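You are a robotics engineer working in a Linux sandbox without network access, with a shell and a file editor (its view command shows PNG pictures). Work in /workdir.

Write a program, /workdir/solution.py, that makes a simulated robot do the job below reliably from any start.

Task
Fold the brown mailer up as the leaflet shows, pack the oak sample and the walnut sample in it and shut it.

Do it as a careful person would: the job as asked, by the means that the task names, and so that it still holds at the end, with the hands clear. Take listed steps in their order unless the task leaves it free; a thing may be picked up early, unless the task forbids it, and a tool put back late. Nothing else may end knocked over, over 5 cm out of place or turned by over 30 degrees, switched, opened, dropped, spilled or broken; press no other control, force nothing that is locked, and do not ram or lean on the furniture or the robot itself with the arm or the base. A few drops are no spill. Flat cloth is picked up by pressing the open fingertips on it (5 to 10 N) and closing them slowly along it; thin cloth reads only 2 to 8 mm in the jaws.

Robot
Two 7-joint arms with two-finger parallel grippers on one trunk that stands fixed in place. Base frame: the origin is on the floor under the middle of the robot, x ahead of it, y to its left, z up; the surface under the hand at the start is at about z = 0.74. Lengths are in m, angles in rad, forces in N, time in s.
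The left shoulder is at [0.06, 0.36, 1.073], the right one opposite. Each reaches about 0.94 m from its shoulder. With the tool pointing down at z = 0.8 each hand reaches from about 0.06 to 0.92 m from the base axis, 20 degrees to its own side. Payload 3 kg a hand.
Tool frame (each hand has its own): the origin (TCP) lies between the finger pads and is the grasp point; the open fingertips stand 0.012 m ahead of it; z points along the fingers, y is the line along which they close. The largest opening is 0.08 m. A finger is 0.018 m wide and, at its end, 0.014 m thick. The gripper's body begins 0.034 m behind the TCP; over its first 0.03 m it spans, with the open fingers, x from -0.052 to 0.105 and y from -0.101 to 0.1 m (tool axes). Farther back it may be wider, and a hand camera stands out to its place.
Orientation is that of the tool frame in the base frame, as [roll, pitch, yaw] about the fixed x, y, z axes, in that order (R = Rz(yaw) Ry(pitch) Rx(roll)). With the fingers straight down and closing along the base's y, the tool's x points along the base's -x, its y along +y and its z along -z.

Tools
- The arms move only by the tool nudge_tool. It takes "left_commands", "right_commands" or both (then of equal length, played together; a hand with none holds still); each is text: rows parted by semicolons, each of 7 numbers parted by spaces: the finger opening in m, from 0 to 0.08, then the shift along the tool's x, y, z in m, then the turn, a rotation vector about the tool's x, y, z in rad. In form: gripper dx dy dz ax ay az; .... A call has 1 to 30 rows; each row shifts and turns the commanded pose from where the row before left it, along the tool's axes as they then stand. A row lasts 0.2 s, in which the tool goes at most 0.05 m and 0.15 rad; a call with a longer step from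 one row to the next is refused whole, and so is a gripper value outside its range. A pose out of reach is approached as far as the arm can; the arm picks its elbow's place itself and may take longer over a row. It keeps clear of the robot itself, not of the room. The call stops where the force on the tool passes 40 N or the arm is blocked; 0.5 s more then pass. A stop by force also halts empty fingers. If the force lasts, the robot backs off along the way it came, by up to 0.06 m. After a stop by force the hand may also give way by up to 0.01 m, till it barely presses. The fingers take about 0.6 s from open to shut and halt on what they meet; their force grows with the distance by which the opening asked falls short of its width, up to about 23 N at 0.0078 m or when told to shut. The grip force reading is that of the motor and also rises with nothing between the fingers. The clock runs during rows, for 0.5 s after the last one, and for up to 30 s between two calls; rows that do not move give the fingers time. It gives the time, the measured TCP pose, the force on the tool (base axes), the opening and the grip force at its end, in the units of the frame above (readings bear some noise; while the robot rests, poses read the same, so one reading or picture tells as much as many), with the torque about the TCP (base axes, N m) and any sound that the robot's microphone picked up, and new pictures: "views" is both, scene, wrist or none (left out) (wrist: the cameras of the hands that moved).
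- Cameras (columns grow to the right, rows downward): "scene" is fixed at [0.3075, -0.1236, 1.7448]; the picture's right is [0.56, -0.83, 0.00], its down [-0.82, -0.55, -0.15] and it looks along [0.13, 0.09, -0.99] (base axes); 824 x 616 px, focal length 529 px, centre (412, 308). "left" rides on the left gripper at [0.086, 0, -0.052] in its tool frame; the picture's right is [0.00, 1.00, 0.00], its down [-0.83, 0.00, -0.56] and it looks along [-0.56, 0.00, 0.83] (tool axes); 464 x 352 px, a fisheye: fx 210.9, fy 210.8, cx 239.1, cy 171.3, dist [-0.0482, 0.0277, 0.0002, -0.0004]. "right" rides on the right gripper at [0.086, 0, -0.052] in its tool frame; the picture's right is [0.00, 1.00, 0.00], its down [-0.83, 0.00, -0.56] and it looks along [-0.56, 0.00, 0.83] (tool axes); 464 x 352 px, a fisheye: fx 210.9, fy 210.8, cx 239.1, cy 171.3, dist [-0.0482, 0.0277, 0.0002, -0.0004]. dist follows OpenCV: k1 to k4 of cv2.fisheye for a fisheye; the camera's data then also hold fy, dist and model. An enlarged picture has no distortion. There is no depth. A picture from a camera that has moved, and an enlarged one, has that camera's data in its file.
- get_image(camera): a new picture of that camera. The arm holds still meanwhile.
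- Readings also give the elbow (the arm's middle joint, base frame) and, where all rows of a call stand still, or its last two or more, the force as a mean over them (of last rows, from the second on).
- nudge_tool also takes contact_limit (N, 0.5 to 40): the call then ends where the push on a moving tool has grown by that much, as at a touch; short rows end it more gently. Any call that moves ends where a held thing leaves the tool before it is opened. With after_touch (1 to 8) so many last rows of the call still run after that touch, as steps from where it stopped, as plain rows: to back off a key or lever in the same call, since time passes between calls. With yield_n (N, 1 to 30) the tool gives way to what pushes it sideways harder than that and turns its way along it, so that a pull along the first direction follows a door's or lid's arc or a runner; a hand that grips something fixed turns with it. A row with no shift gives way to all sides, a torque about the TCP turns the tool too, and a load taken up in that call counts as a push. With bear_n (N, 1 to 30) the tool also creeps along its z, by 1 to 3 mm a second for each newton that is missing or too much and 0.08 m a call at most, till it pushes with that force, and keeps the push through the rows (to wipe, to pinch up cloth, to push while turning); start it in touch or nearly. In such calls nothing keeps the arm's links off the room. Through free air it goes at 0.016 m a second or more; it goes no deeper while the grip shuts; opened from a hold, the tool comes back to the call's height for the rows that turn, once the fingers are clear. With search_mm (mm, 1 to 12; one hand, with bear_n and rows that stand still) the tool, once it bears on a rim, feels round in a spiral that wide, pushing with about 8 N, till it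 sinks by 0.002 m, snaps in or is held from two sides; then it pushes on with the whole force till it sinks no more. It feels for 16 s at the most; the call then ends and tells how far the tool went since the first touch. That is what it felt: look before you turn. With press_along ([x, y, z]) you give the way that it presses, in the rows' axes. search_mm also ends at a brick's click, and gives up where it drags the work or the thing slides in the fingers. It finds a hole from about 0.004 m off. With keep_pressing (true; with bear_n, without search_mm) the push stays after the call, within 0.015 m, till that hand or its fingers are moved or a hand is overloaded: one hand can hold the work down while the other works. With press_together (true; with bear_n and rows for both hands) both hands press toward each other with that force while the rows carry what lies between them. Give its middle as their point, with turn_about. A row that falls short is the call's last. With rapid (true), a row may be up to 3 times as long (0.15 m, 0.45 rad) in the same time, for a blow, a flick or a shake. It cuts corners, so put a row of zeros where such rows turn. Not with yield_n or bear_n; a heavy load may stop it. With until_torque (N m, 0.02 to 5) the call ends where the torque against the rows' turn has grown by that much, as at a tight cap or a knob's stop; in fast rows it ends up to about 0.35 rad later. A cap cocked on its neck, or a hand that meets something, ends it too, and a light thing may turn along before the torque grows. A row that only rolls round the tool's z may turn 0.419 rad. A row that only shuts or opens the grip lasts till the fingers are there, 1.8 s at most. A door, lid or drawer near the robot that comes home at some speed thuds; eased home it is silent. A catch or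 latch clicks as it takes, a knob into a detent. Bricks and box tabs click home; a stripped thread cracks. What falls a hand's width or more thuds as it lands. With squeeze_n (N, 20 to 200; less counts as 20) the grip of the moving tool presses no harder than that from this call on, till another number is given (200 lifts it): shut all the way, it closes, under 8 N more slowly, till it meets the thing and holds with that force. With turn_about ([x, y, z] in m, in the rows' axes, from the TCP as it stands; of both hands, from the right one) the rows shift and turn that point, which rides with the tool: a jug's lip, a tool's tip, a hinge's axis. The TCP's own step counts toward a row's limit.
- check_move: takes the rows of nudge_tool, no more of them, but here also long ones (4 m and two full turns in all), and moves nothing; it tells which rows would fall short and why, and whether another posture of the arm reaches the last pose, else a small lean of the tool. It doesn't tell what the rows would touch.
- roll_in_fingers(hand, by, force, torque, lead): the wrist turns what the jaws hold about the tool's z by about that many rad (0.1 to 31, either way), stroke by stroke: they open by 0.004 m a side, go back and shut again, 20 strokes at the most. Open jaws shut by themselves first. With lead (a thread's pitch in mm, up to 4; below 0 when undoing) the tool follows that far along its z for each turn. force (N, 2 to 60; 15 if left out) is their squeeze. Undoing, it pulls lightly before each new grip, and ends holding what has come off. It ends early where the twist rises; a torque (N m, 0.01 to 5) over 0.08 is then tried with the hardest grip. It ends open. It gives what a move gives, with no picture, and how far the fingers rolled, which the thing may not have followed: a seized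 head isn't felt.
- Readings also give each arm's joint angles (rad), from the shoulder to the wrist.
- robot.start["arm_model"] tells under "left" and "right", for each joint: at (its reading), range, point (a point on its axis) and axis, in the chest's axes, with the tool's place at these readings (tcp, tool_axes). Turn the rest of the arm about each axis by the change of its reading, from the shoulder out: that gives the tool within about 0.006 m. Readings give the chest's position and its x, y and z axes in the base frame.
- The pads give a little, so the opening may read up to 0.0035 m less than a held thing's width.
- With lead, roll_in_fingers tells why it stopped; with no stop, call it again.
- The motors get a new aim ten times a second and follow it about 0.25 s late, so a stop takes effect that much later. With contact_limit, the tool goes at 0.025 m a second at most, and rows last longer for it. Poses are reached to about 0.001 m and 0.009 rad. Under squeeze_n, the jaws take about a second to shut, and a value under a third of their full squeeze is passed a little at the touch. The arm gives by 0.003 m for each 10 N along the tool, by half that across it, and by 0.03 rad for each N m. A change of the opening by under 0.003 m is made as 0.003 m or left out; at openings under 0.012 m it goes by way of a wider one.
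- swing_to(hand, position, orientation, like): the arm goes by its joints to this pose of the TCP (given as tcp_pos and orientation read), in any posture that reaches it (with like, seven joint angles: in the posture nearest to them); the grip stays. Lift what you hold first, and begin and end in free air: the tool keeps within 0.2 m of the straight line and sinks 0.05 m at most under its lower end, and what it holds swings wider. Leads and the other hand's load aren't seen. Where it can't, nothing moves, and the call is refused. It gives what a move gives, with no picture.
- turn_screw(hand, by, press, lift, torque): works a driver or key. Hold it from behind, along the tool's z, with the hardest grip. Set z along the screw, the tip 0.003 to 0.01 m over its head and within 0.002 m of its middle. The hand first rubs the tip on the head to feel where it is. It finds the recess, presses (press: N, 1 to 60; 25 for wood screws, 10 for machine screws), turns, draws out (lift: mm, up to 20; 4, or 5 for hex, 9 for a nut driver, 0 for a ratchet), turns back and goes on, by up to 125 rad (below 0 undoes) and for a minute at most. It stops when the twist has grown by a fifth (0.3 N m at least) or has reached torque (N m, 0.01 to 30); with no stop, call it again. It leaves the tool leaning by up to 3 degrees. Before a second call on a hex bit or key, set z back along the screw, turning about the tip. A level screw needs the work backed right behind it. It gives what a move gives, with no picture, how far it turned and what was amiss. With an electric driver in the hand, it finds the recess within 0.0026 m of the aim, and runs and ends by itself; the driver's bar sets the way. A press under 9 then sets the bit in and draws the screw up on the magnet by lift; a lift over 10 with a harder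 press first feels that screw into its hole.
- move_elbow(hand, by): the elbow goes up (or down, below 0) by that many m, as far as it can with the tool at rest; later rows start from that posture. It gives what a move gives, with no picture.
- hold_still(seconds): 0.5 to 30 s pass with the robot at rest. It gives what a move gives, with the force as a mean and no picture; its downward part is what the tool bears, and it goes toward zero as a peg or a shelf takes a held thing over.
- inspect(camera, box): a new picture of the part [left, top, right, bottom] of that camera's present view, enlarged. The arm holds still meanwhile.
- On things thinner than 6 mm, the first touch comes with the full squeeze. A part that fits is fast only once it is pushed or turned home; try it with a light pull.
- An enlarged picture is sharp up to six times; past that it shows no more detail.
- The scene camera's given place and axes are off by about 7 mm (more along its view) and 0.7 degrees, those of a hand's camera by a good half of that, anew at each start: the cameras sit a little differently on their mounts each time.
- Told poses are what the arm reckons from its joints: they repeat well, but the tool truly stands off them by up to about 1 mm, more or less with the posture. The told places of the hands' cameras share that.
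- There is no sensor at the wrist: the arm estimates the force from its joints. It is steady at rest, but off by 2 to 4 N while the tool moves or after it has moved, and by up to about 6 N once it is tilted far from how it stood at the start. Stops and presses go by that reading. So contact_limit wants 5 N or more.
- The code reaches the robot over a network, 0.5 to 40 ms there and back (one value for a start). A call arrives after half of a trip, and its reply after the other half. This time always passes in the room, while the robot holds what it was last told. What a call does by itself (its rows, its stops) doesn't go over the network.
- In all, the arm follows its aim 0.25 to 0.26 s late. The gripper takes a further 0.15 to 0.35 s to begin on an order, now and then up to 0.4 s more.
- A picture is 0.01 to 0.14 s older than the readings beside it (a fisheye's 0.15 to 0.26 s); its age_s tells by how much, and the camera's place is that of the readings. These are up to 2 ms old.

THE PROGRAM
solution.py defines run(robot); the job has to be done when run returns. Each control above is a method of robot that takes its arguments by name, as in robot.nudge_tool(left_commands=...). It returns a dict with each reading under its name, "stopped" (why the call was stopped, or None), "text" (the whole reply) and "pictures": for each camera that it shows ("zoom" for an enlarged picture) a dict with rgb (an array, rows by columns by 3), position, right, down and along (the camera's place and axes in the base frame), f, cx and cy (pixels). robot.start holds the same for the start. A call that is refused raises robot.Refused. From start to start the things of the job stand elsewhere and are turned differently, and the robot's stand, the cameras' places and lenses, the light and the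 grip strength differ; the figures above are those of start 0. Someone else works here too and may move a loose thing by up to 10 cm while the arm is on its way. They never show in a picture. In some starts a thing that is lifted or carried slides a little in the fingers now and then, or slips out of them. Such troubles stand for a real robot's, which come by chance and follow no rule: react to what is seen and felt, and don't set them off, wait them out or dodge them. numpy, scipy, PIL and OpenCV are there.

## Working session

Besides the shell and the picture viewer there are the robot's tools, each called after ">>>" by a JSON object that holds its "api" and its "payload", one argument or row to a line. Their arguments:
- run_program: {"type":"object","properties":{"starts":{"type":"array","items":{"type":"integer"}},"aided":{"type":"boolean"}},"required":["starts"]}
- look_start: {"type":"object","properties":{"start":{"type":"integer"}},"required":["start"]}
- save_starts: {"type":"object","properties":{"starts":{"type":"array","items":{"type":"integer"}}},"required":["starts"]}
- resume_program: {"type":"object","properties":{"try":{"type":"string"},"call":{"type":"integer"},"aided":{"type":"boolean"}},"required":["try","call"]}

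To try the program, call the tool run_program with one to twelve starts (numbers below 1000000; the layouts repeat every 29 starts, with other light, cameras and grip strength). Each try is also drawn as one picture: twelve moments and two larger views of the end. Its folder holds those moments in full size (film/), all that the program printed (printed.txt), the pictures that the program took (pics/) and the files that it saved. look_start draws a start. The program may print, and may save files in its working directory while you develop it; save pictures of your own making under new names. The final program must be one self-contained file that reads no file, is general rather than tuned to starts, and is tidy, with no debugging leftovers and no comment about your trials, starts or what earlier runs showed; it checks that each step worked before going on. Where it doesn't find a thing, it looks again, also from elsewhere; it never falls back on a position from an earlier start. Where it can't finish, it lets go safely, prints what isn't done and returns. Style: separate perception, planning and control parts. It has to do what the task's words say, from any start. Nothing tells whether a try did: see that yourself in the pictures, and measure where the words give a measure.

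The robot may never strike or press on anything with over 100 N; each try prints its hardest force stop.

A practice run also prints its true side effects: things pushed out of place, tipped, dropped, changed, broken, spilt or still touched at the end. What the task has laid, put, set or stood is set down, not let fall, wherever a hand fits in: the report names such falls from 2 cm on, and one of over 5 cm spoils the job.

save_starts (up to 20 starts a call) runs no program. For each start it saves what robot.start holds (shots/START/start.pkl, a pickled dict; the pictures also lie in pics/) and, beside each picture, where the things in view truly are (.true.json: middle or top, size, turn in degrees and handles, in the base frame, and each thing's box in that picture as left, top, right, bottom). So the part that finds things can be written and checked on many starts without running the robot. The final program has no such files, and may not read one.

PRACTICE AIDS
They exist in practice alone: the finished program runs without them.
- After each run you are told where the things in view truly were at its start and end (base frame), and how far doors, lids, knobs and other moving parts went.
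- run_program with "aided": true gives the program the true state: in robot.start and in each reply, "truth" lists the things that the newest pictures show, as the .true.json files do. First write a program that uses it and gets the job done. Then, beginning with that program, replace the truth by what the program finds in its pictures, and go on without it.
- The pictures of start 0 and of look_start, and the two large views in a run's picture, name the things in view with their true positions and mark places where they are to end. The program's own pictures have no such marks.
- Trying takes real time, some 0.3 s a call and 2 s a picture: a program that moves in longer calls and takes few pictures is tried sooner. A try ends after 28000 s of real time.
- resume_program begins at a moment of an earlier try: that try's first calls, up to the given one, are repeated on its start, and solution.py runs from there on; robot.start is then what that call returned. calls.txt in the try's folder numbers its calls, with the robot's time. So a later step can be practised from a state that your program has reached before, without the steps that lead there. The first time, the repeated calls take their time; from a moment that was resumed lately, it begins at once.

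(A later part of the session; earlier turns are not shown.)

View /workdir/dev/proof.png

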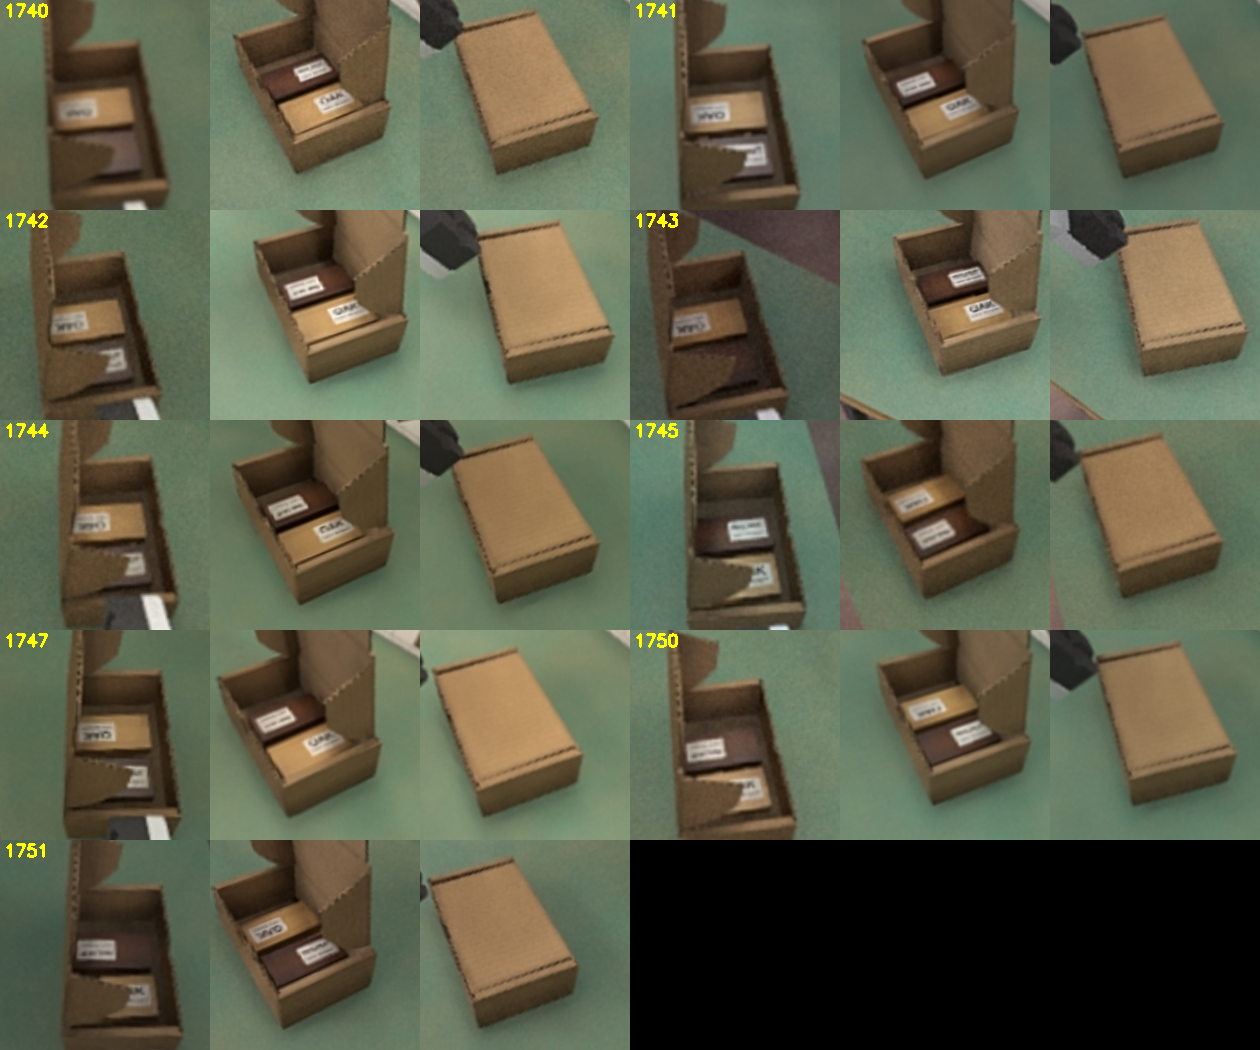

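>>> {"api": "run_program", "payload": {
  "starts": [1753,1756,1758,1760,1761,1766,1767,1768]
}}

```text
start 1753: the program ran to its end; ended at 798 s after 458 calls; force stops 0; side effects: none; picture: runs/136_start1753/film.png
truly, at the start (base frame, m): brown mailer middle [0.418, 0.098, 0.741], turned -102.0 degrees; oak sample middle [0.418, -0.187, 0.748], turned -9.0 degrees; brown mailer inside top [0.422, 0.097, 0.743], turned -102.0 degrees; walnut sample middle [0.632, -0.148, 0.748], turned -121.0 degrees; brown mailer left lid wing middle [0.609, 0.165, 0.741], turned to 0.0 degrees (shut 90.0, open 0.0); brown mailer left back ear middle [0.525, 0.193, 0.741], turned to 0.0 degrees (shut 90.0, open 0.0); mailer leaflet middle [0.863, 0.198, 0.873], turned -93.0 degrees; brown mailer lid middle [0.586, 0.063, 0.741], turned to -0.0 degrees (shut 90.0, open 0.0); brown mailer tuck flap middle [0.666, 0.046, 0.741], turned to -0.0 degrees (shut 90.0, open 0.0); brown mailer left wall top middle [0.45, 0.253, 0.741], turned to 0.0 degrees (shut 90.0, open 0.0); brown mailer left inner wall middle [0.457, 0.285, 0.741], turned to 0.0 degrees (shut 90.0, open 0.0); brown mailer left outer wall middle [0.443, 0.22, 0.741], turned to -0.0 degrees (shut 90.0, open 0.0); brown mailer back wall middle [0.503, 0.08, 0.741], turned to -0.0 degrees (shut 90.0, open 0.0); end bracket middle [0.525, -0.338, 0.757], turned 5.0 degrees; brown mailer right lid wing middle [0.565, -0.04, 0.741], turned to 0.0 degrees (shut 90.0, open 0.0); brown mailer right back ear middle [0.478, -0.032, 0.741], turned to 0.0 degrees (shut 90.0, open 0.0)
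truly, at the end (base frame, m): brown mailer right wall top middle [0.519, -0.022, 0.803], turned to 88.7 degrees (shut 90.0, open 0.0); mailer leaflet middle [0.863, 0.198, 0.873], turned -93.0 degrees; brown mailer right lid wing middle [0.52, -0.014, 0.778], turned to 89.5 degrees (shut 90.0, open 0.0); brown mailer right outer wall middle [0.519, -0.026, 0.772], turned to 89.5 degrees (shut 90.0, open 0.0); brown mailer right inner wall middle [0.519, -0.019, 0.773], turned to 90.6 degrees (shut 90.0, open 0.0); brown mailer left wall top middle [0.534, 0.157, 0.803], turned to 88.6 degrees (shut 90.0, open 0.0); brown mailer lid middle [0.527, 0.067, 0.8], turned to 91.2 degrees (shut 90.0, open 0.0); brown mailer left lid wing middle [0.534, 0.149, 0.778], turned to 89.7 degrees (shut 90.0, open 0.0); brown mailer left outer wall middle [0.535, 0.161, 0.772], turned to 89.5 degrees (shut 90.0, open 0.0); brown mailer front wall middle [0.47, 0.072, 0.772], turned to 89.2 degrees (shut 90.0, open 0.0); brown mailer tuck flap middle [0.473, 0.072, 0.771], turned to 88.3 degrees (shut 90.0, open 0.0); brown mailer left inner wall middle [0.534, 0.154, 0.773], turned to 90.7 degrees (shut 90.0, open 0.0); brown mailer back wall middle [0.582, 0.063, 0.772], turned to 91.2 degrees (shut 90.0, open 0.0); end bracket middle [0.525, -0.338, 0.757], turned 5.0 degrees; knurled screw middle [0.718, 0.543, 0.764], turned 90.0 degrees; chain link middle [0.413, -0.425, 0.757], turned 0.0 degrees
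truly, parts that move: brown mailer left lid wing turns from 90 (shut) to 0 (open) degrees: 0 at the start, -1 to 151.6 on the way, 89.7 at the end; brown mailer left back ear turns from 90 (shut) to 0 (open) degrees: 0 at the start, -14.9 to 138.7 on the way, 89.5 at the end; brown mailer lid turns from 90 (shut) to 0 (open) degrees: -0 at the start, -0 to 91.3 on the way, 91.2 at the end; brown mailer tuck flap turns from 90 (shut) to 0 (open) degrees: -0 at the start, -20.7 to 120.4 on the way, 88.3 at the end; brown mailer left wall top turns from 90 (shut) to 0 (open) degrees: 0 at the start, -0.3 to 98.2 on the way, 88.6 at the end; brown mailer left inner wall turns from 90 (shut) to 0 (open) degrees: 0 at the start, 0 to 106.6 on the way, 90.7 at the end; brown mailer left outer wall turns from 90 (shut) to 0 (open) degrees: -0 at the start, -0 to 90.4 on the way, 89.5 at the end; brown mailer back wall turns from 90 (shut) to 0 (open) degrees: -0 at the start, -0 to 143.2 on the way, 91.2 at the end
The samples are packed and the mailer is shut.

start 1756: the program ran to its end; ended at 792 s after 442 calls; force stops 0; side effects: none; picture: runs/136_start1756/film.png
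truly, at the start (base frame, m): brown mailer middle [0.546, 0.172, 0.741], turned 41.0 degrees; oak sample middle [0.364, -0.208, 0.748], turned 153.0 degrees; brown mailer inside top [0.544, 0.175, 0.743], turned 41.0 degrees; walnut sample middle [0.505, -0.146, 0.748], turned -177.0 degrees; brown mailer back wall middle [0.489, 0.237, 0.741], turned to -0.0 degrees (shut 90.0, open 0.0); brown mailer lid middle [0.432, 0.301, 0.741], turned to -0.0 degrees (shut 90.0, open 0.0); end bracket middle [0.525, -0.338, 0.757], turned 5.0 degrees; brown mailer right lid wing middle [0.51, 0.371, 0.741], turned to 0.0 degrees (shut 90.0, open 0.0); brown mailer left lid wing middle [0.353, 0.233, 0.741], turned to 0.0 degrees (shut 90.0, open 0.0); brown mailer right back ear middle [0.576, 0.312, 0.741], turned to 0.0 degrees (shut 90.0, open 0.0); brown mailer tuck flap middle [0.378, 0.363, 0.741], turned to -0.0 degrees (shut 90.0, open 0.0); brown mailer left back ear middle [0.403, 0.16, 0.741], turned to 0.0 degrees (shut 90.0, open 0.0); brown mailer right outer wall middle [0.639, 0.253, 0.741], turned to -0.0 degrees (shut 90.0, open 0.0); brown mailer left outer wall middle [0.453, 0.09, 0.741], turned to -0.0 degrees (shut 90.0, open 0.0); brown mailer right wall top middle [0.665, 0.276, 0.741], turned to 0.0 degrees (shut 90.0, open 0.0); brown mailer left wall top middle [0.428, 0.067, 0.741], turned to 0.0 degrees (shut 90.0, open 0.0)
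truly, at the end (base frame, m): brown mailer right wall top middle [0.519, -0.027, 0.803], turned to 88.0 degrees (shut 90.0, open 0.0); mailer leaflet middle [0.856, 0.17, 0.873], turned -90.0 degrees; brown mailer right lid wing middle [0.52, -0.019, 0.778], turned to 89.6 degrees (shut 90.0, open 0.0); brown mailer right outer wall middle [0.518, -0.031, 0.772], turned to 89.5 degrees (shut 90.0, open 0.0); brown mailer right inner wall middle [0.519, -0.024, 0.773], turned to 91.3 degrees (shut 90.0, open 0.0); brown mailer left wall top middle [0.527, 0.153, 0.803], turned to 89.1 degrees (shut 90.0, open 0.0); brown mailer lid middle [0.523, 0.063, 0.8], turned to 91.3 degrees (shut 90.0, open 0.0); brown mailer left lid wing middle [0.527, 0.145, 0.778], turned to 89.7 degrees (shut 90.0, open 0.0); brown mailer left outer wall middle [0.527, 0.156, 0.772], turned to 89.5 degrees (shut 90.0, open 0.0); brown mailer left inner wall middle [0.527, 0.149, 0.773], turned to 90.2 degrees (shut 90.0, open 0.0); brown mailer front wall middle [0.466, 0.065, 0.772], turned to 89.3 degrees (shut 90.0, open 0.0); brown mailer back wall middle [0.579, 0.06, 0.772], turned to 91.1 degrees (shut 90.0, open 0.0); end bracket middle [0.525, -0.338, 0.757], turned 5.0 degrees; knurled screw middle [0.718, 0.543, 0.764], turned 90.0 degrees; chain link middle [0.413, -0.425, 0.757], turned 0.0 degrees
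truly, parts that move: brown mailer back wall turns from 90 (shut) to 0 (open) degrees: -0 at the start, -0 to 142.7 on the way, 91.1 at the end; brown mailer lid turns from 90 (shut) to 0 (open) degrees: -0 at the start, -0 to 91.3 on the way, 91.3 at the end; brown mailer right lid wing turns from 90 (shut) to 0 (open) degrees: 0 at the start, 0 to 151.9 on the way, 89.6 at the end; brown mailer left lid wing turns from 90 (shut) to 0 (open) degrees: 0 at the start, -0.3 to 151.5 on the way, 89.7 at the end; brown mailer right back ear turns from 90 (shut) to 0 (open) degrees: 0 at the start, -13.7 to 142.9 on the way, 89.5 at the end; brown mailer tuck flap turns from 90 (shut) to 0 (open) degrees: -0 at the start, -18.8 to 118.4 on the way, 88.3 at the end; brown mailer left back ear turns from 90 (shut) to 0 (open) degrees: 0 at the start, -13.7 to 142.9 on the way, 89.5 at the end; brown mailer right outer wall turns from 90 (shut) to 0 (open) degrees: -0 at the start, -0.7 to 90.4 on the way, 89.5 at the end
The samples are packed and the mailer is shut.

start 1758: the program ran to its end; ended at 844 s after 469 calls; force stops 0; side effects: none; picture: runs/136_start1758/film.png
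truly, at the start (base frame, m): brown mailer middle [0.413, 0.091, 0.741], turned -121.0 degrees; oak sample middle [0.421, -0.269, 0.748], turned -90.0 degrees; brown mailer inside top [0.417, 0.089, 0.743], turned -121.0 degrees; walnut sample middle [0.674, -0.27, 0.748], turned 26.0 degrees; brown mailer left lid wing middle [0.615, 0.09, 0.741], turned to 0.0 degrees (shut 90.0, open 0.0); brown mailer left back ear middle [0.546, 0.145, 0.741], turned to 0.0 degrees (shut 90.0, open 0.0); brown mailer left inner wall middle [0.512, 0.254, 0.741], turned to 0.0 degrees (shut 90.0, open 0.0); brown mailer left wall top middle [0.495, 0.226, 0.741], turned to 0.0 degrees (shut 90.0, open 0.0); mailer leaflet middle [0.868, 0.025, 0.873], turned -89.0 degrees; brown mailer left outer wall middle [0.478, 0.197, 0.741], turned to -0.0 degrees (shut 90.0, open 0.0); brown mailer lid middle [0.561, 0.001, 0.741], turned to -0.0 degrees (shut 90.0, open 0.0); end bracket middle [0.525, -0.438, 0.757], turned 5.0 degrees; brown mailer back wall middle [0.488, 0.046, 0.741], turned to -0.0 degrees (shut 90.0, open 0.0); brown mailer tuck flap middle [0.631, -0.041, 0.741], turned to -0.0 degrees (shut 90.0, open 0.0); knurled screw middle [0.718, 0.443, 0.764], turned 90.0 degrees; brown mailer left front ear middle [0.4, 0.234, 0.741], turned to -0.0 degrees (shut 90.0, open 0.0)
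truly, at the end (base frame, m): brown mailer right wall top middle [0.515, -0.05, 0.803], turned to 88.5 degrees (shut 90.0, open 0.0); brown mailer right lid wing middle [0.516, -0.042, 0.778], turned to 89.0 degrees (shut 90.0, open 0.0); brown mailer right outer wall middle [0.515, -0.053, 0.772], turned to 89.5 degrees (shut 90.0, open 0.0); brown mailer right inner wall middle [0.515, -0.046, 0.773], turned to 90.8 degrees (shut 90.0, open 0.0); brown mailer left wall top middle [0.521, 0.13, 0.803], turned to 89.7 degrees (shut 90.0, open 0.0); brown mailer lid middle [0.518, 0.04, 0.8], turned to 91.3 degrees (shut 90.0, open 0.0); brown mailer left lid wing middle [0.522, 0.122, 0.778], turned to 89.9 degrees (shut 90.0, open 0.0); brown mailer left outer wall middle [0.521, 0.134, 0.772], turned to 89.5 degrees (shut 90.0, open 0.0); brown mailer front wall middle [0.461, 0.042, 0.772], turned to 89.3 degrees (shut 90.0, open 0.0); brown mailer tuck flap middle [0.464, 0.042, 0.771], turned to 88.3 degrees (shut 90.0, open 0.0); brown mailer left inner wall middle [0.521, 0.126, 0.773], turned to 89.7 degrees (shut 90.0, open 0.0); knurled screw middle [0.718, 0.443, 0.764], turned 90.0 degrees; brown mailer back wall middle [0.574, 0.038, 0.772], turned to 91.1 degrees (shut 90.0, open 0.0); mailer leaflet middle [0.868, 0.025, 0.873], turned -89.0 degrees; screw stand middle [0.718, 0.473, 0.753], turned -90.0 degrees; knurled screw middle [0.718, 0.503, 0.764], turned 90.0 degrees
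truly, parts that move: brown mailer left lid wing turns from 90 (shut) to 0 (open) degrees: 0 at the start, 0 to 151.7 on the way, 89.9 at the end; brown mailer left back ear turns from 90 (shut) to 0 (open) degrees: 0 at the start, -19.7 to 141.3 on the way, 89.5 at the end; brown mailer left inner wall turns from 90 (shut) to 0 (open) degrees: 0 at the start, 0 to 108.2 on the way, 89.7 at the end; brown mailer left wall top turns from 90 (shut) to 0 (open) degrees: 0 at the start, -0.3 to 98.4 on the way, 89.7 at the end; brown mailer left outer wall turns from 90 (shut) to 0 (open) degrees: -0 at the start, -0 to 90.3 on the way, 89.5 at the end; brown mailer lid turns from 90 (shut) to 0 (open) degrees: -0 at the start, -0 to 91.3 on the way, 91.3 at the end; brown mailer back wall turns from 90 (shut) to 0 (open) degrees: -0 at the start, -0 to 144.9 on the way, 91.1 at the end; brown mailer tuck flap turns from 90 (shut) to 0 (open) degrees: -0 at the start, -17 to 116.4 on the way, 88.3 at the end
Could not fold the front wall: the front wall stands at 8 degrees
Could not pack the first sample: stopped in row 4 (right hand): the held thing left the tool; the commanded pose is now the measured one
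The samples are packed and the mailer is shut.

start 1760: the program ran to its end; ended at 809 s after 446 calls; force stops 0; side effects: none; picture: runs/136_start1760/film.png
truly, at the start (base frame, m): brown mailer middle [0.525, 0.232, 0.741], turned -93.0 degrees; oak sample middle [0.421, -0.16, 0.748], turned 110.0 degrees; brown mailer inside top [0.529, 0.232, 0.743], turned -93.0 degrees; walnut sample middle [0.618, -0.053, 0.748], turned 91.0 degrees; brown mailer front wall middle [0.438, 0.237, 0.741], turned to 0.0 degrees (shut 90.0, open 0.0); brown mailer left front ear middle [0.446, 0.352, 0.741], turned to -0.0 degrees (shut 90.0, open 0.0); brown mailer left outer wall middle [0.532, 0.356, 0.741], turned to -0.0 degrees (shut 90.0, open 0.0); brown mailer right inner wall middle [0.514, 0.042, 0.741], turned to 0.0 degrees (shut 90.0, open 0.0); brown mailer left wall top middle [0.534, 0.39, 0.741], turned to 0.0 degrees (shut 90.0, open 0.0); end bracket middle [0.575, -0.238, 0.757], turned 5.0 degrees; brown mailer right wall top middle [0.516, 0.075, 0.741], turned to 0.0 degrees (shut 90.0, open 0.0); brown mailer left inner wall middle [0.536, 0.423, 0.741], turned to 0.0 degrees (shut 90.0, open 0.0); brown mailer back wall middle [0.612, 0.227, 0.741], turned to -0.0 degrees (shut 90.0, open 0.0); brown mailer left back ear middle [0.617, 0.342, 0.741], turned to 0.0 degrees (shut 90.0, open 0.0); brown mailer right front ear middle [0.433, 0.123, 0.741], turned to -0.0 degrees (shut 90.0, open 0.0); brown mailer right outer wall middle [0.518, 0.109, 0.741], turned to -0.0 degrees (shut 90.0, open 0.0)
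truly, at the end (base frame, m): brown mailer right wall top middle [0.508, -0.028, 0.803], turned to 88.5 degrees (shut 90.0, open 0.0); brown mailer right lid wing middle [0.509, -0.02, 0.778], turned to 89.0 degrees (shut 90.0, open 0.0); brown mailer right outer wall middle [0.508, -0.031, 0.772], turned to 89.5 degrees (shut 90.0, open 0.0); brown mailer right inner wall middle [0.508, -0.024, 0.773], turned to 90.8 degrees (shut 90.0, open 0.0); brown mailer left wall top middle [0.51, 0.152, 0.803], turned to 89.5 degrees (shut 90.0, open 0.0); brown mailer lid middle [0.51, 0.062, 0.8], turned to 91.4 degrees (shut 90.0, open 0.0); brown mailer left lid wing middle [0.511, 0.144, 0.778], turned to 90.7 degrees (shut 90.0, open 0.0); brown mailer left outer wall middle [0.51, 0.156, 0.772], turned to 89.5 degrees (shut 90.0, open 0.0); brown mailer front wall middle [0.452, 0.063, 0.772], turned to 89.3 degrees (shut 90.0, open 0.0); brown mailer tuck flap middle [0.455, 0.063, 0.771], turned to 88.2 degrees (shut 90.0, open 0.0); brown mailer left inner wall middle [0.51, 0.149, 0.773], turned to 89.8 degrees (shut 90.0, open 0.0); mailer leaflet middle [0.927, 0.205, 0.873], turned -90.0 degrees; end bracket middle [0.575, -0.238, 0.757], turned 5.0 degrees; brown mailer back wall middle [0.565, 0.062, 0.772], turned to 91.1 degrees (shut 90.0, open 0.0); chain link middle [0.463, -0.325, 0.757], turned 0.0 degrees; chain link middle [0.458, -0.42, 0.757], turned -6.0 degrees
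truly, parts that move: brown mailer front wall turns from 90 (shut) to 0 (open) degrees: 0 at the start, 0 to 140.7 on the way, 89.3 at the end; brown mailer left front ear turns from 90 (shut) to 0 (open) degrees: -0 at the start, -12.1 to 144.3 on the way, 89.5 at the end; brown mailer left outer wall turns from 90 (shut) to 0 (open) degrees: -0 at the start, -0 to 90.4 on the way, 89.5 at the end; brown mailer right inner wall turns from 90 (shut) to 0 (open) degrees: 0 at the start, -0.1 to 106.3 on the way, 90.8 at the end; brown mailer left wall top turns from 90 (shut) to 0 (open) degrees: 0 at the start, -0.3 to 98.2 on the way, 89.5 at the end; brown mailer right wall top turns from 90 (shut) to 0 (open) degrees: 0 at the start, -0.3 to 93 on the way, 88.5 at the end; brown mailer left inner wall turns from 90 (shut) to 0 (open) degrees: 0 at the start, 0 to 107.4 on the way, 89.8 at the end; brown mailer back wall turns from 90 (shut) to 0 (open) degrees: -0 at the start, -0 to 143.7 on the way, 91.1 at the end
The samples are packed and the mailer is shut.

start 1761: the program ran to its end; ended at 847 s after 481 calls; force stops 0; side effects: none; picture: runs/136_start1761/film.png
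truly, at the start (base frame, m): brown mailer middle [0.447, 0.134, 0.741], turned -69.0 degrees; oak sample middle [0.455, -0.156, 0.748], turned -106.0 degrees; brown mailer inside top [0.451, 0.136, 0.743], turned -69.0 degrees; walnut sample middle [0.726, -0.013, 0.748], turned 176.0 degrees; end bracket middle [0.575, -0.238, 0.757], turned 5.0 degrees; brown mailer lid middle [0.608, 0.197, 0.741], turned to -0.0 degrees (shut 90.0, open 0.0); brown mailer left lid wing middle [0.57, 0.295, 0.741], turned to 0.0 degrees (shut 90.0, open 0.0); brown mailer tuck flap middle [0.684, 0.227, 0.741], turned to -0.0 degrees (shut 90.0, open 0.0); brown mailer back wall middle [0.528, 0.166, 0.741], turned to -0.0 degrees (shut 90.0, open 0.0); brown mailer left back ear middle [0.485, 0.272, 0.741], turned to 0.0 degrees (shut 90.0, open 0.0); brown mailer right lid wing middle [0.647, 0.1, 0.741], turned to 0.0 degrees (shut 90.0, open 0.0); chain link middle [0.463, -0.325, 0.757], turned 0.0 degrees; brown mailer right inner wall middle [0.517, -0.044, 0.741], turned to 0.0 degrees (shut 90.0, open 0.0); mailer leaflet middle [0.914, 0.185, 0.873], turned -91.0 degrees; brown mailer right back ear middle [0.569, 0.058, 0.741], turned to 0.0 degrees (shut 90.0, open 0.0); brown mailer right wall top middle [0.505, -0.013, 0.741], turned to 0.0 degrees (shut 90.0, open 0.0)
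truly, at the end (base frame, m): brown mailer right wall top middle [0.522, -0.04, 0.803], turned to 87.9 degrees (shut 90.0, open 0.0); brown mailer right lid wing middle [0.523, -0.032, 0.778], turned to 90.5 degrees (shut 90.0, open 0.0); brown mailer right outer wall middle [0.521, -0.044, 0.772], turned to 89.5 degrees (shut 90.0, open 0.0); brown mailer right inner wall middle [0.522, -0.037, 0.773], turned to 91.4 degrees (shut 90.0, open 0.0); mailer leaflet middle [0.914, 0.185, 0.873], turned -91.0 degrees; brown mailer left wall top middle [0.536, 0.139, 0.803], turned to 89.7 degrees (shut 90.0, open 0.0); brown mailer lid middle [0.529, 0.049, 0.8], turned to 91.4 degrees (shut 90.0, open 0.0); brown mailer left lid wing middle [0.536, 0.131, 0.778], turned to 89.5 degrees (shut 90.0, open 0.0); brown mailer left outer wall middle [0.536, 0.143, 0.772], turned to 89.5 degrees (shut 90.0, open 0.0); brown mailer front wall middle [0.472, 0.054, 0.772], turned to 89.3 degrees (shut 90.0, open 0.0); brown mailer left inner wall middle [0.535, 0.136, 0.773], turned to 89.6 degrees (shut 90.0, open 0.0); end bracket middle [0.575, -0.238, 0.757], turned 5.0 degrees; brown mailer back wall middle [0.584, 0.045, 0.772], turned to 91.0 degrees (shut 90.0, open 0.0); chain link middle [0.463, -0.325, 0.757], turned 0.0 degrees; chain link middle [0.458, -0.42, 0.757], turned -6.0 degrees
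truly, parts that move: brown mailer lid turns from 90 (shut) to 0 (open) degrees: -0 at the start, -0 to 91.4 on the way, 91.4 at the end; brown mailer left lid wing turns from 90 (shut) to 0 (open) degrees: 0 at the start, 0 to 152.4 on the way, 89.5 at the end; brown mailer tuck flap turns from 90 (shut) to 0 (open) degrees: -0 at the start, -18.8 to 116.5 on the way, 88.2 at the end; brown mailer back wall turns from 90 (shut) to 0 (open) degrees: -0 at the start, -0 to 142.9 on the way, 91 at the end; brown mailer left back ear turns from 90 (shut) to 0 (open) degrees: 0 at the start, -14.2 to 142.4 on the way, 89.5 at the end; brown mailer right lid wing turns from 90 (shut) to 0 (open) degrees: 0 at the start, 0 to 152.3 on the way, 90.5 at the end; brown mailer right inner wall turns from 90 (shut) to 0 (open) degrees: 0 at the start, 0 to 105.3 on the way, 91.4 at the end; brown mailer right back ear turns from 90 (shut) to 0 (open) degrees: 0 at the start, -14.2 to 141.3 on the way, 89.5 at the end
The samples are packed and the mailer is shut.

start 1766: the program ran to its end; ended at 793 s after 446 calls; force stops 0; side effects: none; picture: runs/136_start1766/film.png
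truly, at the start (base frame, m): brown mailer middle [0.403, 0.164, 0.741], turned -102.0 degrees; oak sample middle [0.389, -0.181, 0.748], turned 69.0 degrees; brown mailer inside top [0.407, 0.163, 0.743], turned -102.0 degrees; walnut sample middle [0.571, -0.08, 0.748], turned 158.0 degrees; brown mailer left lid wing middle [0.594, 0.231, 0.741], turned to 0.0 degrees (shut 90.0, open 0.0); brown mailer left back ear middle [0.51, 0.259, 0.741], turned to 0.0 degrees (shut 90.0, open 0.0); brown mailer lid middle [0.572, 0.129, 0.741], turned to -0.0 degrees (shut 90.0, open 0.0); brown mailer back wall middle [0.489, 0.146, 0.741], turned to -0.0 degrees (shut 90.0, open 0.0); brown mailer left outer wall middle [0.428, 0.285, 0.741], turned to -0.0 degrees (shut 90.0, open 0.0); mailer leaflet middle [0.796, 0.131, 0.873], turned -95.0 degrees; brown mailer left wall top middle [0.435, 0.318, 0.741], turned to 0.0 degrees (shut 90.0, open 0.0); brown mailer tuck flap middle [0.652, 0.113, 0.741], turned to -0.0 degrees (shut 90.0, open 0.0); brown mailer left inner wall middle [0.442, 0.351, 0.741], turned to 0.0 degrees (shut 90.0, open 0.0); brown mailer right lid wing middle [0.552, 0.027, 0.741], turned to 0.0 degrees (shut 90.0, open 0.0); brown mailer left front ear middle [0.343, 0.294, 0.741], turned to -0.0 degrees (shut 90.0, open 0.0); brown mailer right back ear middle [0.464, 0.034, 0.741], turned to 0.0 degrees (shut 90.0, open 0.0)
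truly, at the end (base frame, m): brown mailer middle [0.499, 0.103, 0.741], turned -92.0 degrees; brown mailer right wall top middle [0.495, 0.013, 0.803], turned to 88.2 degrees (shut 90.0, open 0.0); brown mailer right lid wing middle [0.496, 0.021, 0.778], turned to 91.3 degrees (shut 90.0, open 0.0); brown mailer right outer wall middle [0.495, 0.009, 0.772], turned to 89.5 degrees (shut 90.0, open 0.0); brown mailer right inner wall middle [0.495, 0.017, 0.773], turned to 91.2 degrees (shut 90.0, open 0.0); mailer leaflet middle [0.807, 0.128, 0.873], turned -93.0 degrees; brown mailer left wall top middle [0.503, 0.193, 0.803], turned to 89.5 degrees (shut 90.0, open 0.0); brown mailer lid middle [0.499, 0.103, 0.8], turned to 91.3 degrees (shut 90.0, open 0.0); brown mailer left lid wing middle [0.503, 0.185, 0.778], turned to 89.4 degrees (shut 90.0, open 0.0); brown mailer left outer wall middle [0.503, 0.196, 0.772], turned to 89.5 degrees (shut 90.0, open 0.0); brown mailer left inner wall middle [0.503, 0.189, 0.773], turned to 89.8 degrees (shut 90.0, open 0.0); brown mailer front wall middle [0.442, 0.105, 0.772], turned to 89.2 degrees (shut 90.0, open 0.0); brown mailer back wall middle [0.555, 0.1, 0.772], turned to 91.2 degrees (shut 90.0, open 0.0); end bracket middle [0.475, -0.288, 0.757], turned 5.0 degrees; knurled screw middle [0.668, 0.593, 0.764], turned 90.0 degrees; chain link middle [0.363, -0.375, 0.757], turned 0.0 degrees
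truly, parts that move: brown mailer left lid wing turns from 90 (shut) to 0 (open) degrees: 0 at the start, -0.8 to 150.4 on the way, 89.4 at the end; brown mailer left back ear turns from 90 (shut) to 0 (open) degrees: 0 at the start, -17.6 to 142.1 on the way, 89.5 at the end; brown mailer lid turns from 90 (shut) to 0 (open) degrees: -0 at the start, -0 to 91.3 on the way, 91.3 at the end; brown mailer back wall turns from 90 (shut) to 0 (open) degrees: -0 at the start, -0 to 144 on the way, 91.2 at the end; brown mailer left outer wall turns from 90 (shut) to 0 (open) degrees: -0 at the start, -0 to 90.4 on the way, 89.5 at the end; brown mailer left wall top turns from 90 (shut) to 0 (open) degrees: 0 at the start, -0.3 to 99.3 on the way, 89.5 at the end; brown mailer tuck flap turns from 90 (shut) to 0 (open) degrees: -0 at the start, -21.2 to 119.7 on the way, 88.3 at the end; brown mailer left inner wall turns from 90 (shut) to 0 (open) degrees: 0 at the start, 0 to 104.5 on the way, 89.8 at the end
The samples are packed and the mailer is shut.

start 1767: the program ran to its end; ended at 848 s after 473 calls; force stops 0; side effects: none; picture: runs/136_start1767/film.png
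truly, at the start (base frame, m): brown mailer middle [0.437, 0.245, 0.741], turned -61.0 degrees; oak sample middle [0.388, -0.192, 0.748], turned -150.0 degrees; brown mailer inside top [0.44, 0.247, 0.743], turned -61.0 degrees; walnut sample middle [0.453, -0.084, 0.748], turned -170.0 degrees; brown mailer right inner wall middle [0.529, 0.078, 0.741], turned to 0.0 degrees (shut 90.0, open 0.0); brown mailer left lid wing middle [0.537, 0.42, 0.741], turned to 0.0 degrees (shut 90.0, open 0.0); brown mailer right wall top middle [0.513, 0.107, 0.741], turned to 0.0 degrees (shut 90.0, open 0.0); brown mailer left back ear middle [0.456, 0.387, 0.741], turned to 0.0 degrees (shut 90.0, open 0.0); brown mailer right front ear middle [0.417, 0.103, 0.741], turned to -0.0 degrees (shut 90.0, open 0.0); brown mailer lid middle [0.587, 0.329, 0.741], turned to -0.0 degrees (shut 90.0, open 0.0); end bracket middle [0.525, -0.238, 0.757], turned 5.0 degrees; brown mailer back wall middle [0.513, 0.287, 0.741], turned to -0.0 degrees (shut 90.0, open 0.0); brown mailer right outer wall middle [0.496, 0.137, 0.741], turned to -0.0 degrees (shut 90.0, open 0.0); brown mailer tuck flap middle [0.659, 0.368, 0.741], turned to -0.0 degrees (shut 90.0, open 0.0); brown mailer left outer wall middle [0.377, 0.354, 0.741], turned to -0.0 degrees (shut 90.0, open 0.0); brown mailer left wall top middle [0.36, 0.383, 0.741], turned to 0.0 degrees (shut 90.0, open 0.0)
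truly, at the end (base frame, m): brown mailer right wall top middle [0.501, 0.009, 0.803], turned to 88.6 degrees (shut 90.0, open 0.0); brown mailer right lid wing middle [0.502, 0.017, 0.778], turned to 89.0 degrees (shut 90.0, open 0.0); brown mailer right outer wall middle [0.5, 0.006, 0.772], turned to 89.5 degrees (shut 90.0, open 0.0); brown mailer right inner wall middle [0.501, 0.013, 0.773], turned to 90.7 degrees (shut 90.0, open 0.0); mailer leaflet middle [0.877, 0.205, 0.873], turned -90.0 degrees; brown mailer left wall top middle [0.518, 0.188, 0.803], turned to 89.7 degrees (shut 90.0, open 0.0); brown mailer lid middle [0.51, 0.099, 0.8], turned to 91.3 degrees (shut 90.0, open 0.0); brown mailer left lid wing middle [0.518, 0.18, 0.778], turned to 90.8 degrees (shut 90.0, open 0.0); brown mailer left outer wall middle [0.518, 0.192, 0.772], turned to 89.5 degrees (shut 90.0, open 0.0); brown mailer front wall middle [0.453, 0.104, 0.772], turned to 89.3 degrees (shut 90.0, open 0.0); brown mailer left inner wall middle [0.518, 0.185, 0.773], turned to 89.6 degrees (shut 90.0, open 0.0); end bracket middle [0.525, -0.238, 0.757], turned 5.0 degrees; brown mailer back wall middle [0.565, 0.093, 0.772], turned to 91.1 degrees (shut 90.0, open 0.0); chain link middle [0.413, -0.325, 0.757], turned 0.0 degrees
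truly, parts that move: brown mailer right inner wall turns from 90 (shut) to 0 (open) degrees: 0 at the start, 0 to 104.4 on the way, 90.7 at the end; brown mailer left lid wing turns from 90 (shut) to 0 (open) degrees: 0 at the start, 0 to 153 on the way, 90.8 at the end; brown mailer right wall top turns from 90 (shut) to 0 (open) degrees: 0 at the start, -0.4 to 94.5 on the way, 88.6 at the end; brown mailer left back ear turns from 90 (shut) to 0 (open) degrees: 0 at the start, -18.1 to 142.4 on the way, 89.5 at the end; brown mailer right front ear turns from 90 (shut) to 0 (open) degrees: -0 at the start, -12.5 to 149 on the way, 89.5 at the end; brown mailer lid turns from 90 (shut) to 0 (open) degrees: -0 at the start, -0 to 91.3 on the way, 91.3 at the end; brown mailer back wall turns from 90 (shut) to 0 (open) degrees: -0 at the start, -0 to 144.2 on the way, 91.1 at the end; brown mailer right outer wall turns from 90 (shut) to 0 (open) degrees: -0 at the start, -0.6 to 90.4 on the way, 89.5 at the end
Could not fold the front wall: the front wall stands at 14 degrees
The samples are packed and the mailer is shut.

start 1768: the program ran to its end; ended at 774 s after 432 calls; force stops 0; side effects: none; picture: runs/136_start1768/film.png
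truly, at the start (base frame, m): brown mailer middle [0.389, 0.046, 0.741], turned -94.0 degrees; oak sample middle [0.554, -0.238, 0.748], turned 164.0 degrees; brown mailer inside top [0.393, 0.046, 0.743], turned -94.0 degrees; walnut sample middle [0.504, -0.154, 0.748], turned 174.0 degrees; brown mailer left back ear middle [0.483, 0.155, 0.741], turned to 0.0 degrees (shut 90.0, open 0.0); brown mailer left lid wing middle [0.569, 0.138, 0.741], turned to 0.0 degrees (shut 90.0, open 0.0); end bracket middle [0.475, -0.388, 0.757], turned 5.0 degrees; brown mailer back wall middle [0.475, 0.04, 0.741], turned to -0.0 degrees (shut 90.0, open 0.0); brown mailer left outer wall middle [0.398, 0.17, 0.741], turned to -0.0 degrees (shut 90.0, open 0.0); brown mailer lid middle [0.561, 0.033, 0.741], turned to -0.0 degrees (shut 90.0, open 0.0); brown mailer left wall top middle [0.4, 0.204, 0.741], turned to 0.0 degrees (shut 90.0, open 0.0); brown mailer left inner wall middle [0.403, 0.237, 0.741], turned to 0.0 degrees (shut 90.0, open 0.0); brown mailer tuck flap middle [0.642, 0.027, 0.741], turned to -0.0 degrees (shut 90.0, open 0.0); brown mailer right lid wing middle [0.553, -0.071, 0.741], turned to 0.0 degrees (shut 90.0, open 0.0); brown mailer left front ear middle [0.312, 0.167, 0.741], turned to -0.0 degrees (shut 90.0, open 0.0); brown mailer right back ear middle [0.465, -0.075, 0.741], turned to 0.0 degrees (shut 90.0, open 0.0)
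truly, at the end (base frame, m): brown mailer right wall top middle [0.498, -0.029, 0.803], turned to 88.7 degrees (shut 90.0, open 0.0); brown mailer right lid wing middle [0.499, -0.021, 0.778], turned to 89.3 degrees (shut 90.0, open 0.0); brown mailer right outer wall middle [0.497, -0.032, 0.772], turned to 89.5 degrees (shut 90.0, open 0.0); brown mailer right inner wall middle [0.498, -0.025, 0.773], turned to 90.7 degrees (shut 90.0, open 0.0); brown mailer left wall top middle [0.504, 0.151, 0.803], turned to 89.2 degrees (shut 90.0, open 0.0); brown mailer lid middle [0.501, 0.061, 0.8], turned to 91.4 degrees (shut 90.0, open 0.0); brown mailer left lid wing middle [0.504, 0.143, 0.778], turned to 89.0 degrees (shut 90.0, open 0.0); brown mailer left outer wall middle [0.504, 0.155, 0.772], turned to 89.5 degrees (shut 90.0, open 0.0); brown mailer left inner wall middle [0.504, 0.147, 0.773], turned to 90.2 degrees (shut 90.0, open 0.0); brown mailer front wall middle [0.444, 0.063, 0.772], turned to 89.3 degrees (shut 90.0, open 0.0); brown mailer tuck flap middle [0.447, 0.063, 0.771], turned to 88.2 degrees (shut 90.0, open 0.0); brown mailer back wall middle [0.557, 0.059, 0.772], turned to 91.0 degrees (shut 90.0, open 0.0); mailer leaflet middle [0.805, -0.002, 0.873], turned -94.0 degrees; knurled screw middle [0.668, 0.493, 0.764], turned 90.0 degrees; end bracket middle [0.475, -0.388, 0.757], turned 5.0 degrees; screw stand middle [0.668, 0.523, 0.753], turned -90.0 degrees
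truly, parts that move: brown mailer left back ear turns from 90 (shut) to 0 (open) degrees: 0 at the start, -15.8 to 142.5 on the way, 89.5 at the end; brown mailer left lid wing turns from 90 (shut) to 0 (open) degrees: 0 at the start, 0 to 150.8 on the way, 89 at the end; brown mailer back wall turns from 90 (shut) to 0 (open) degrees: -0 at the start, -0 to 143.3 on the way, 91 at the end; brown mailer left outer wall turns from 90 (shut) to 0 (open) degrees: -0 at the start, -0 to 90.4 on the way, 89.5 at the end; brown mailer lid turns from 90 (shut) to 0 (open) degrees: -0 at the start, -0 to 91.4 on the way, 91.4 at the end; brown mailer left wall top turns from 90 (shut) to 0 (open) degrees: 0 at the start, -0.3 to 98.1 on the way, 89.2 at the end; brown mailer left inner wall turns from 90 (shut) to 0 (open) degrees: 0 at the start, 0 to 104.4 on the way, 90.2 at the end; brown mailer tuck flap turns from 90 (shut) to 0 (open) degrees: -0 at the start, -17.1 to 116.4 on the way, 88.2 at the end
Could not roll the right wall in: the robot refused: it found no way there; nothing moved
The samples are packed and the mailer is shut.
```

```bash
cd /workdir; python3 dev/proof.py '136_*'; cmp solution.py dev/final_131.py && echo same; wc -l solution.py; python3 -m py_compile solution.py && echo compiles
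```

```text
same
2079 solution.py
compiles
```

View /workdir/dev/proof.png

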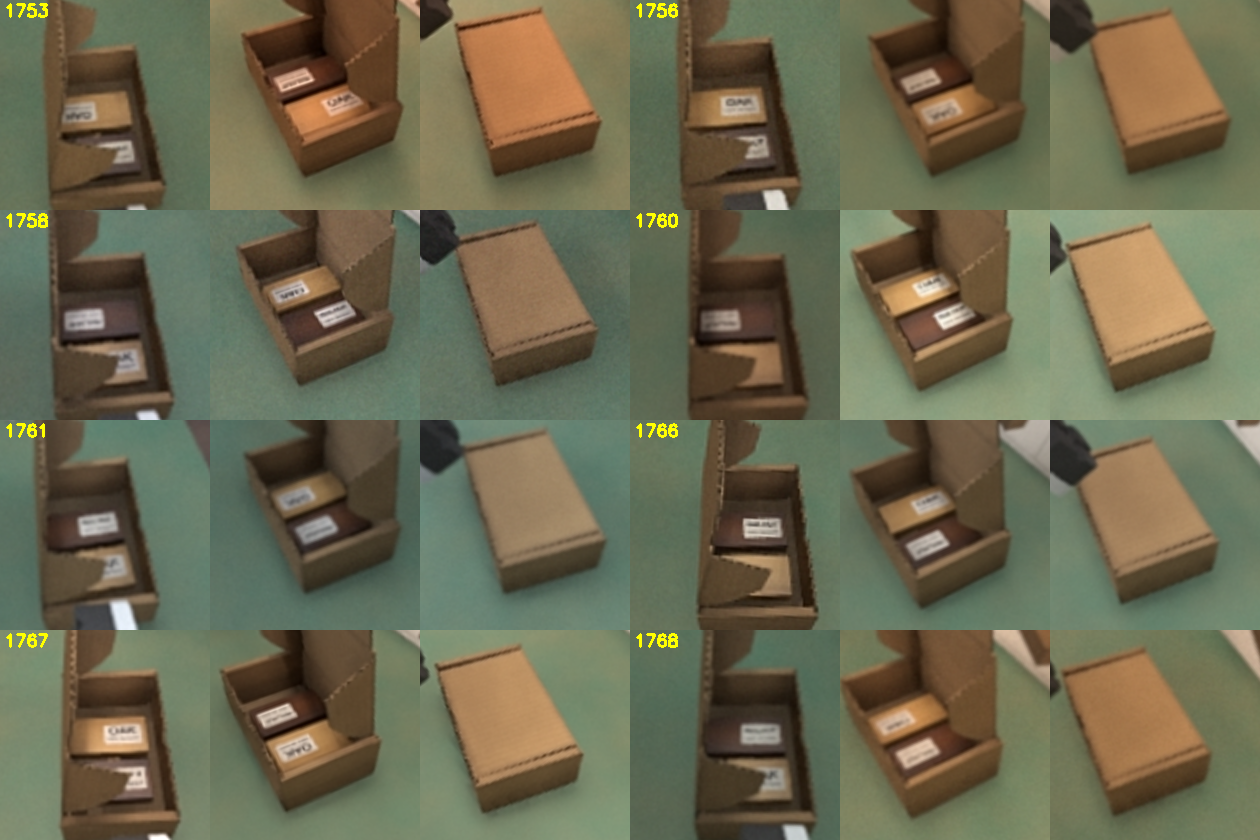

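```bash
cd /workdir; grep -n -i -E "open\(|pickle|imwrite|imread|truth|\.save\(|start [0-9]|trial|debug" solution.py | head -20; sed -n 1,30p solution.py
```

```text
376:    trials = lattice(*[span(-18, 18, 1.2)] * 3).reshape(-1, 1, 3) - camera.shift
377:    pads = np.max([light(spots - depth * outward - trials) for depth in (1, 3)], (0, -1))
378:    contrast = np.minimum(np.log(light(spots + outward - trials) / pads[..., None]), .4)
379:    camera.shift = camera.shift + trials[np.nanargmax(contrast.sum((0, 2))), 0]
"""Fold a one-piece mailer, pack two wood samples in it and shut it.

Lengths are in mm and angles in degrees, except in what is said to the robot.
The mailer's frame has its origin on the bench under the middle of the base panel;
u points to the right, v toward the lid and z up.
"""
from functools import partial
from typing import NamedTuple

import cv2
import numpy as np
from scipy.spatial.transform import Rotation

HANDS = ("left", "right")
X, Y, Z = np.eye(3)
TIP = 12                                    # the fingertips stand so far ahead of the TCP
FINGER_X, FINGER_Y = 9, 14                  # half a fingertip's width, and its thickness
SHOULDERS = np.array([(60, 360), (60, -360)])
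NEAR_REACH, EASY_REACH, FAR_REACH = 340, 760, 785     # of an upright hand, from its shoulder


class Trouble(Exception):
    """A step did not work."""


# ======================================================================================
# Geometry
# ======================================================================================

def vec(*values):
```

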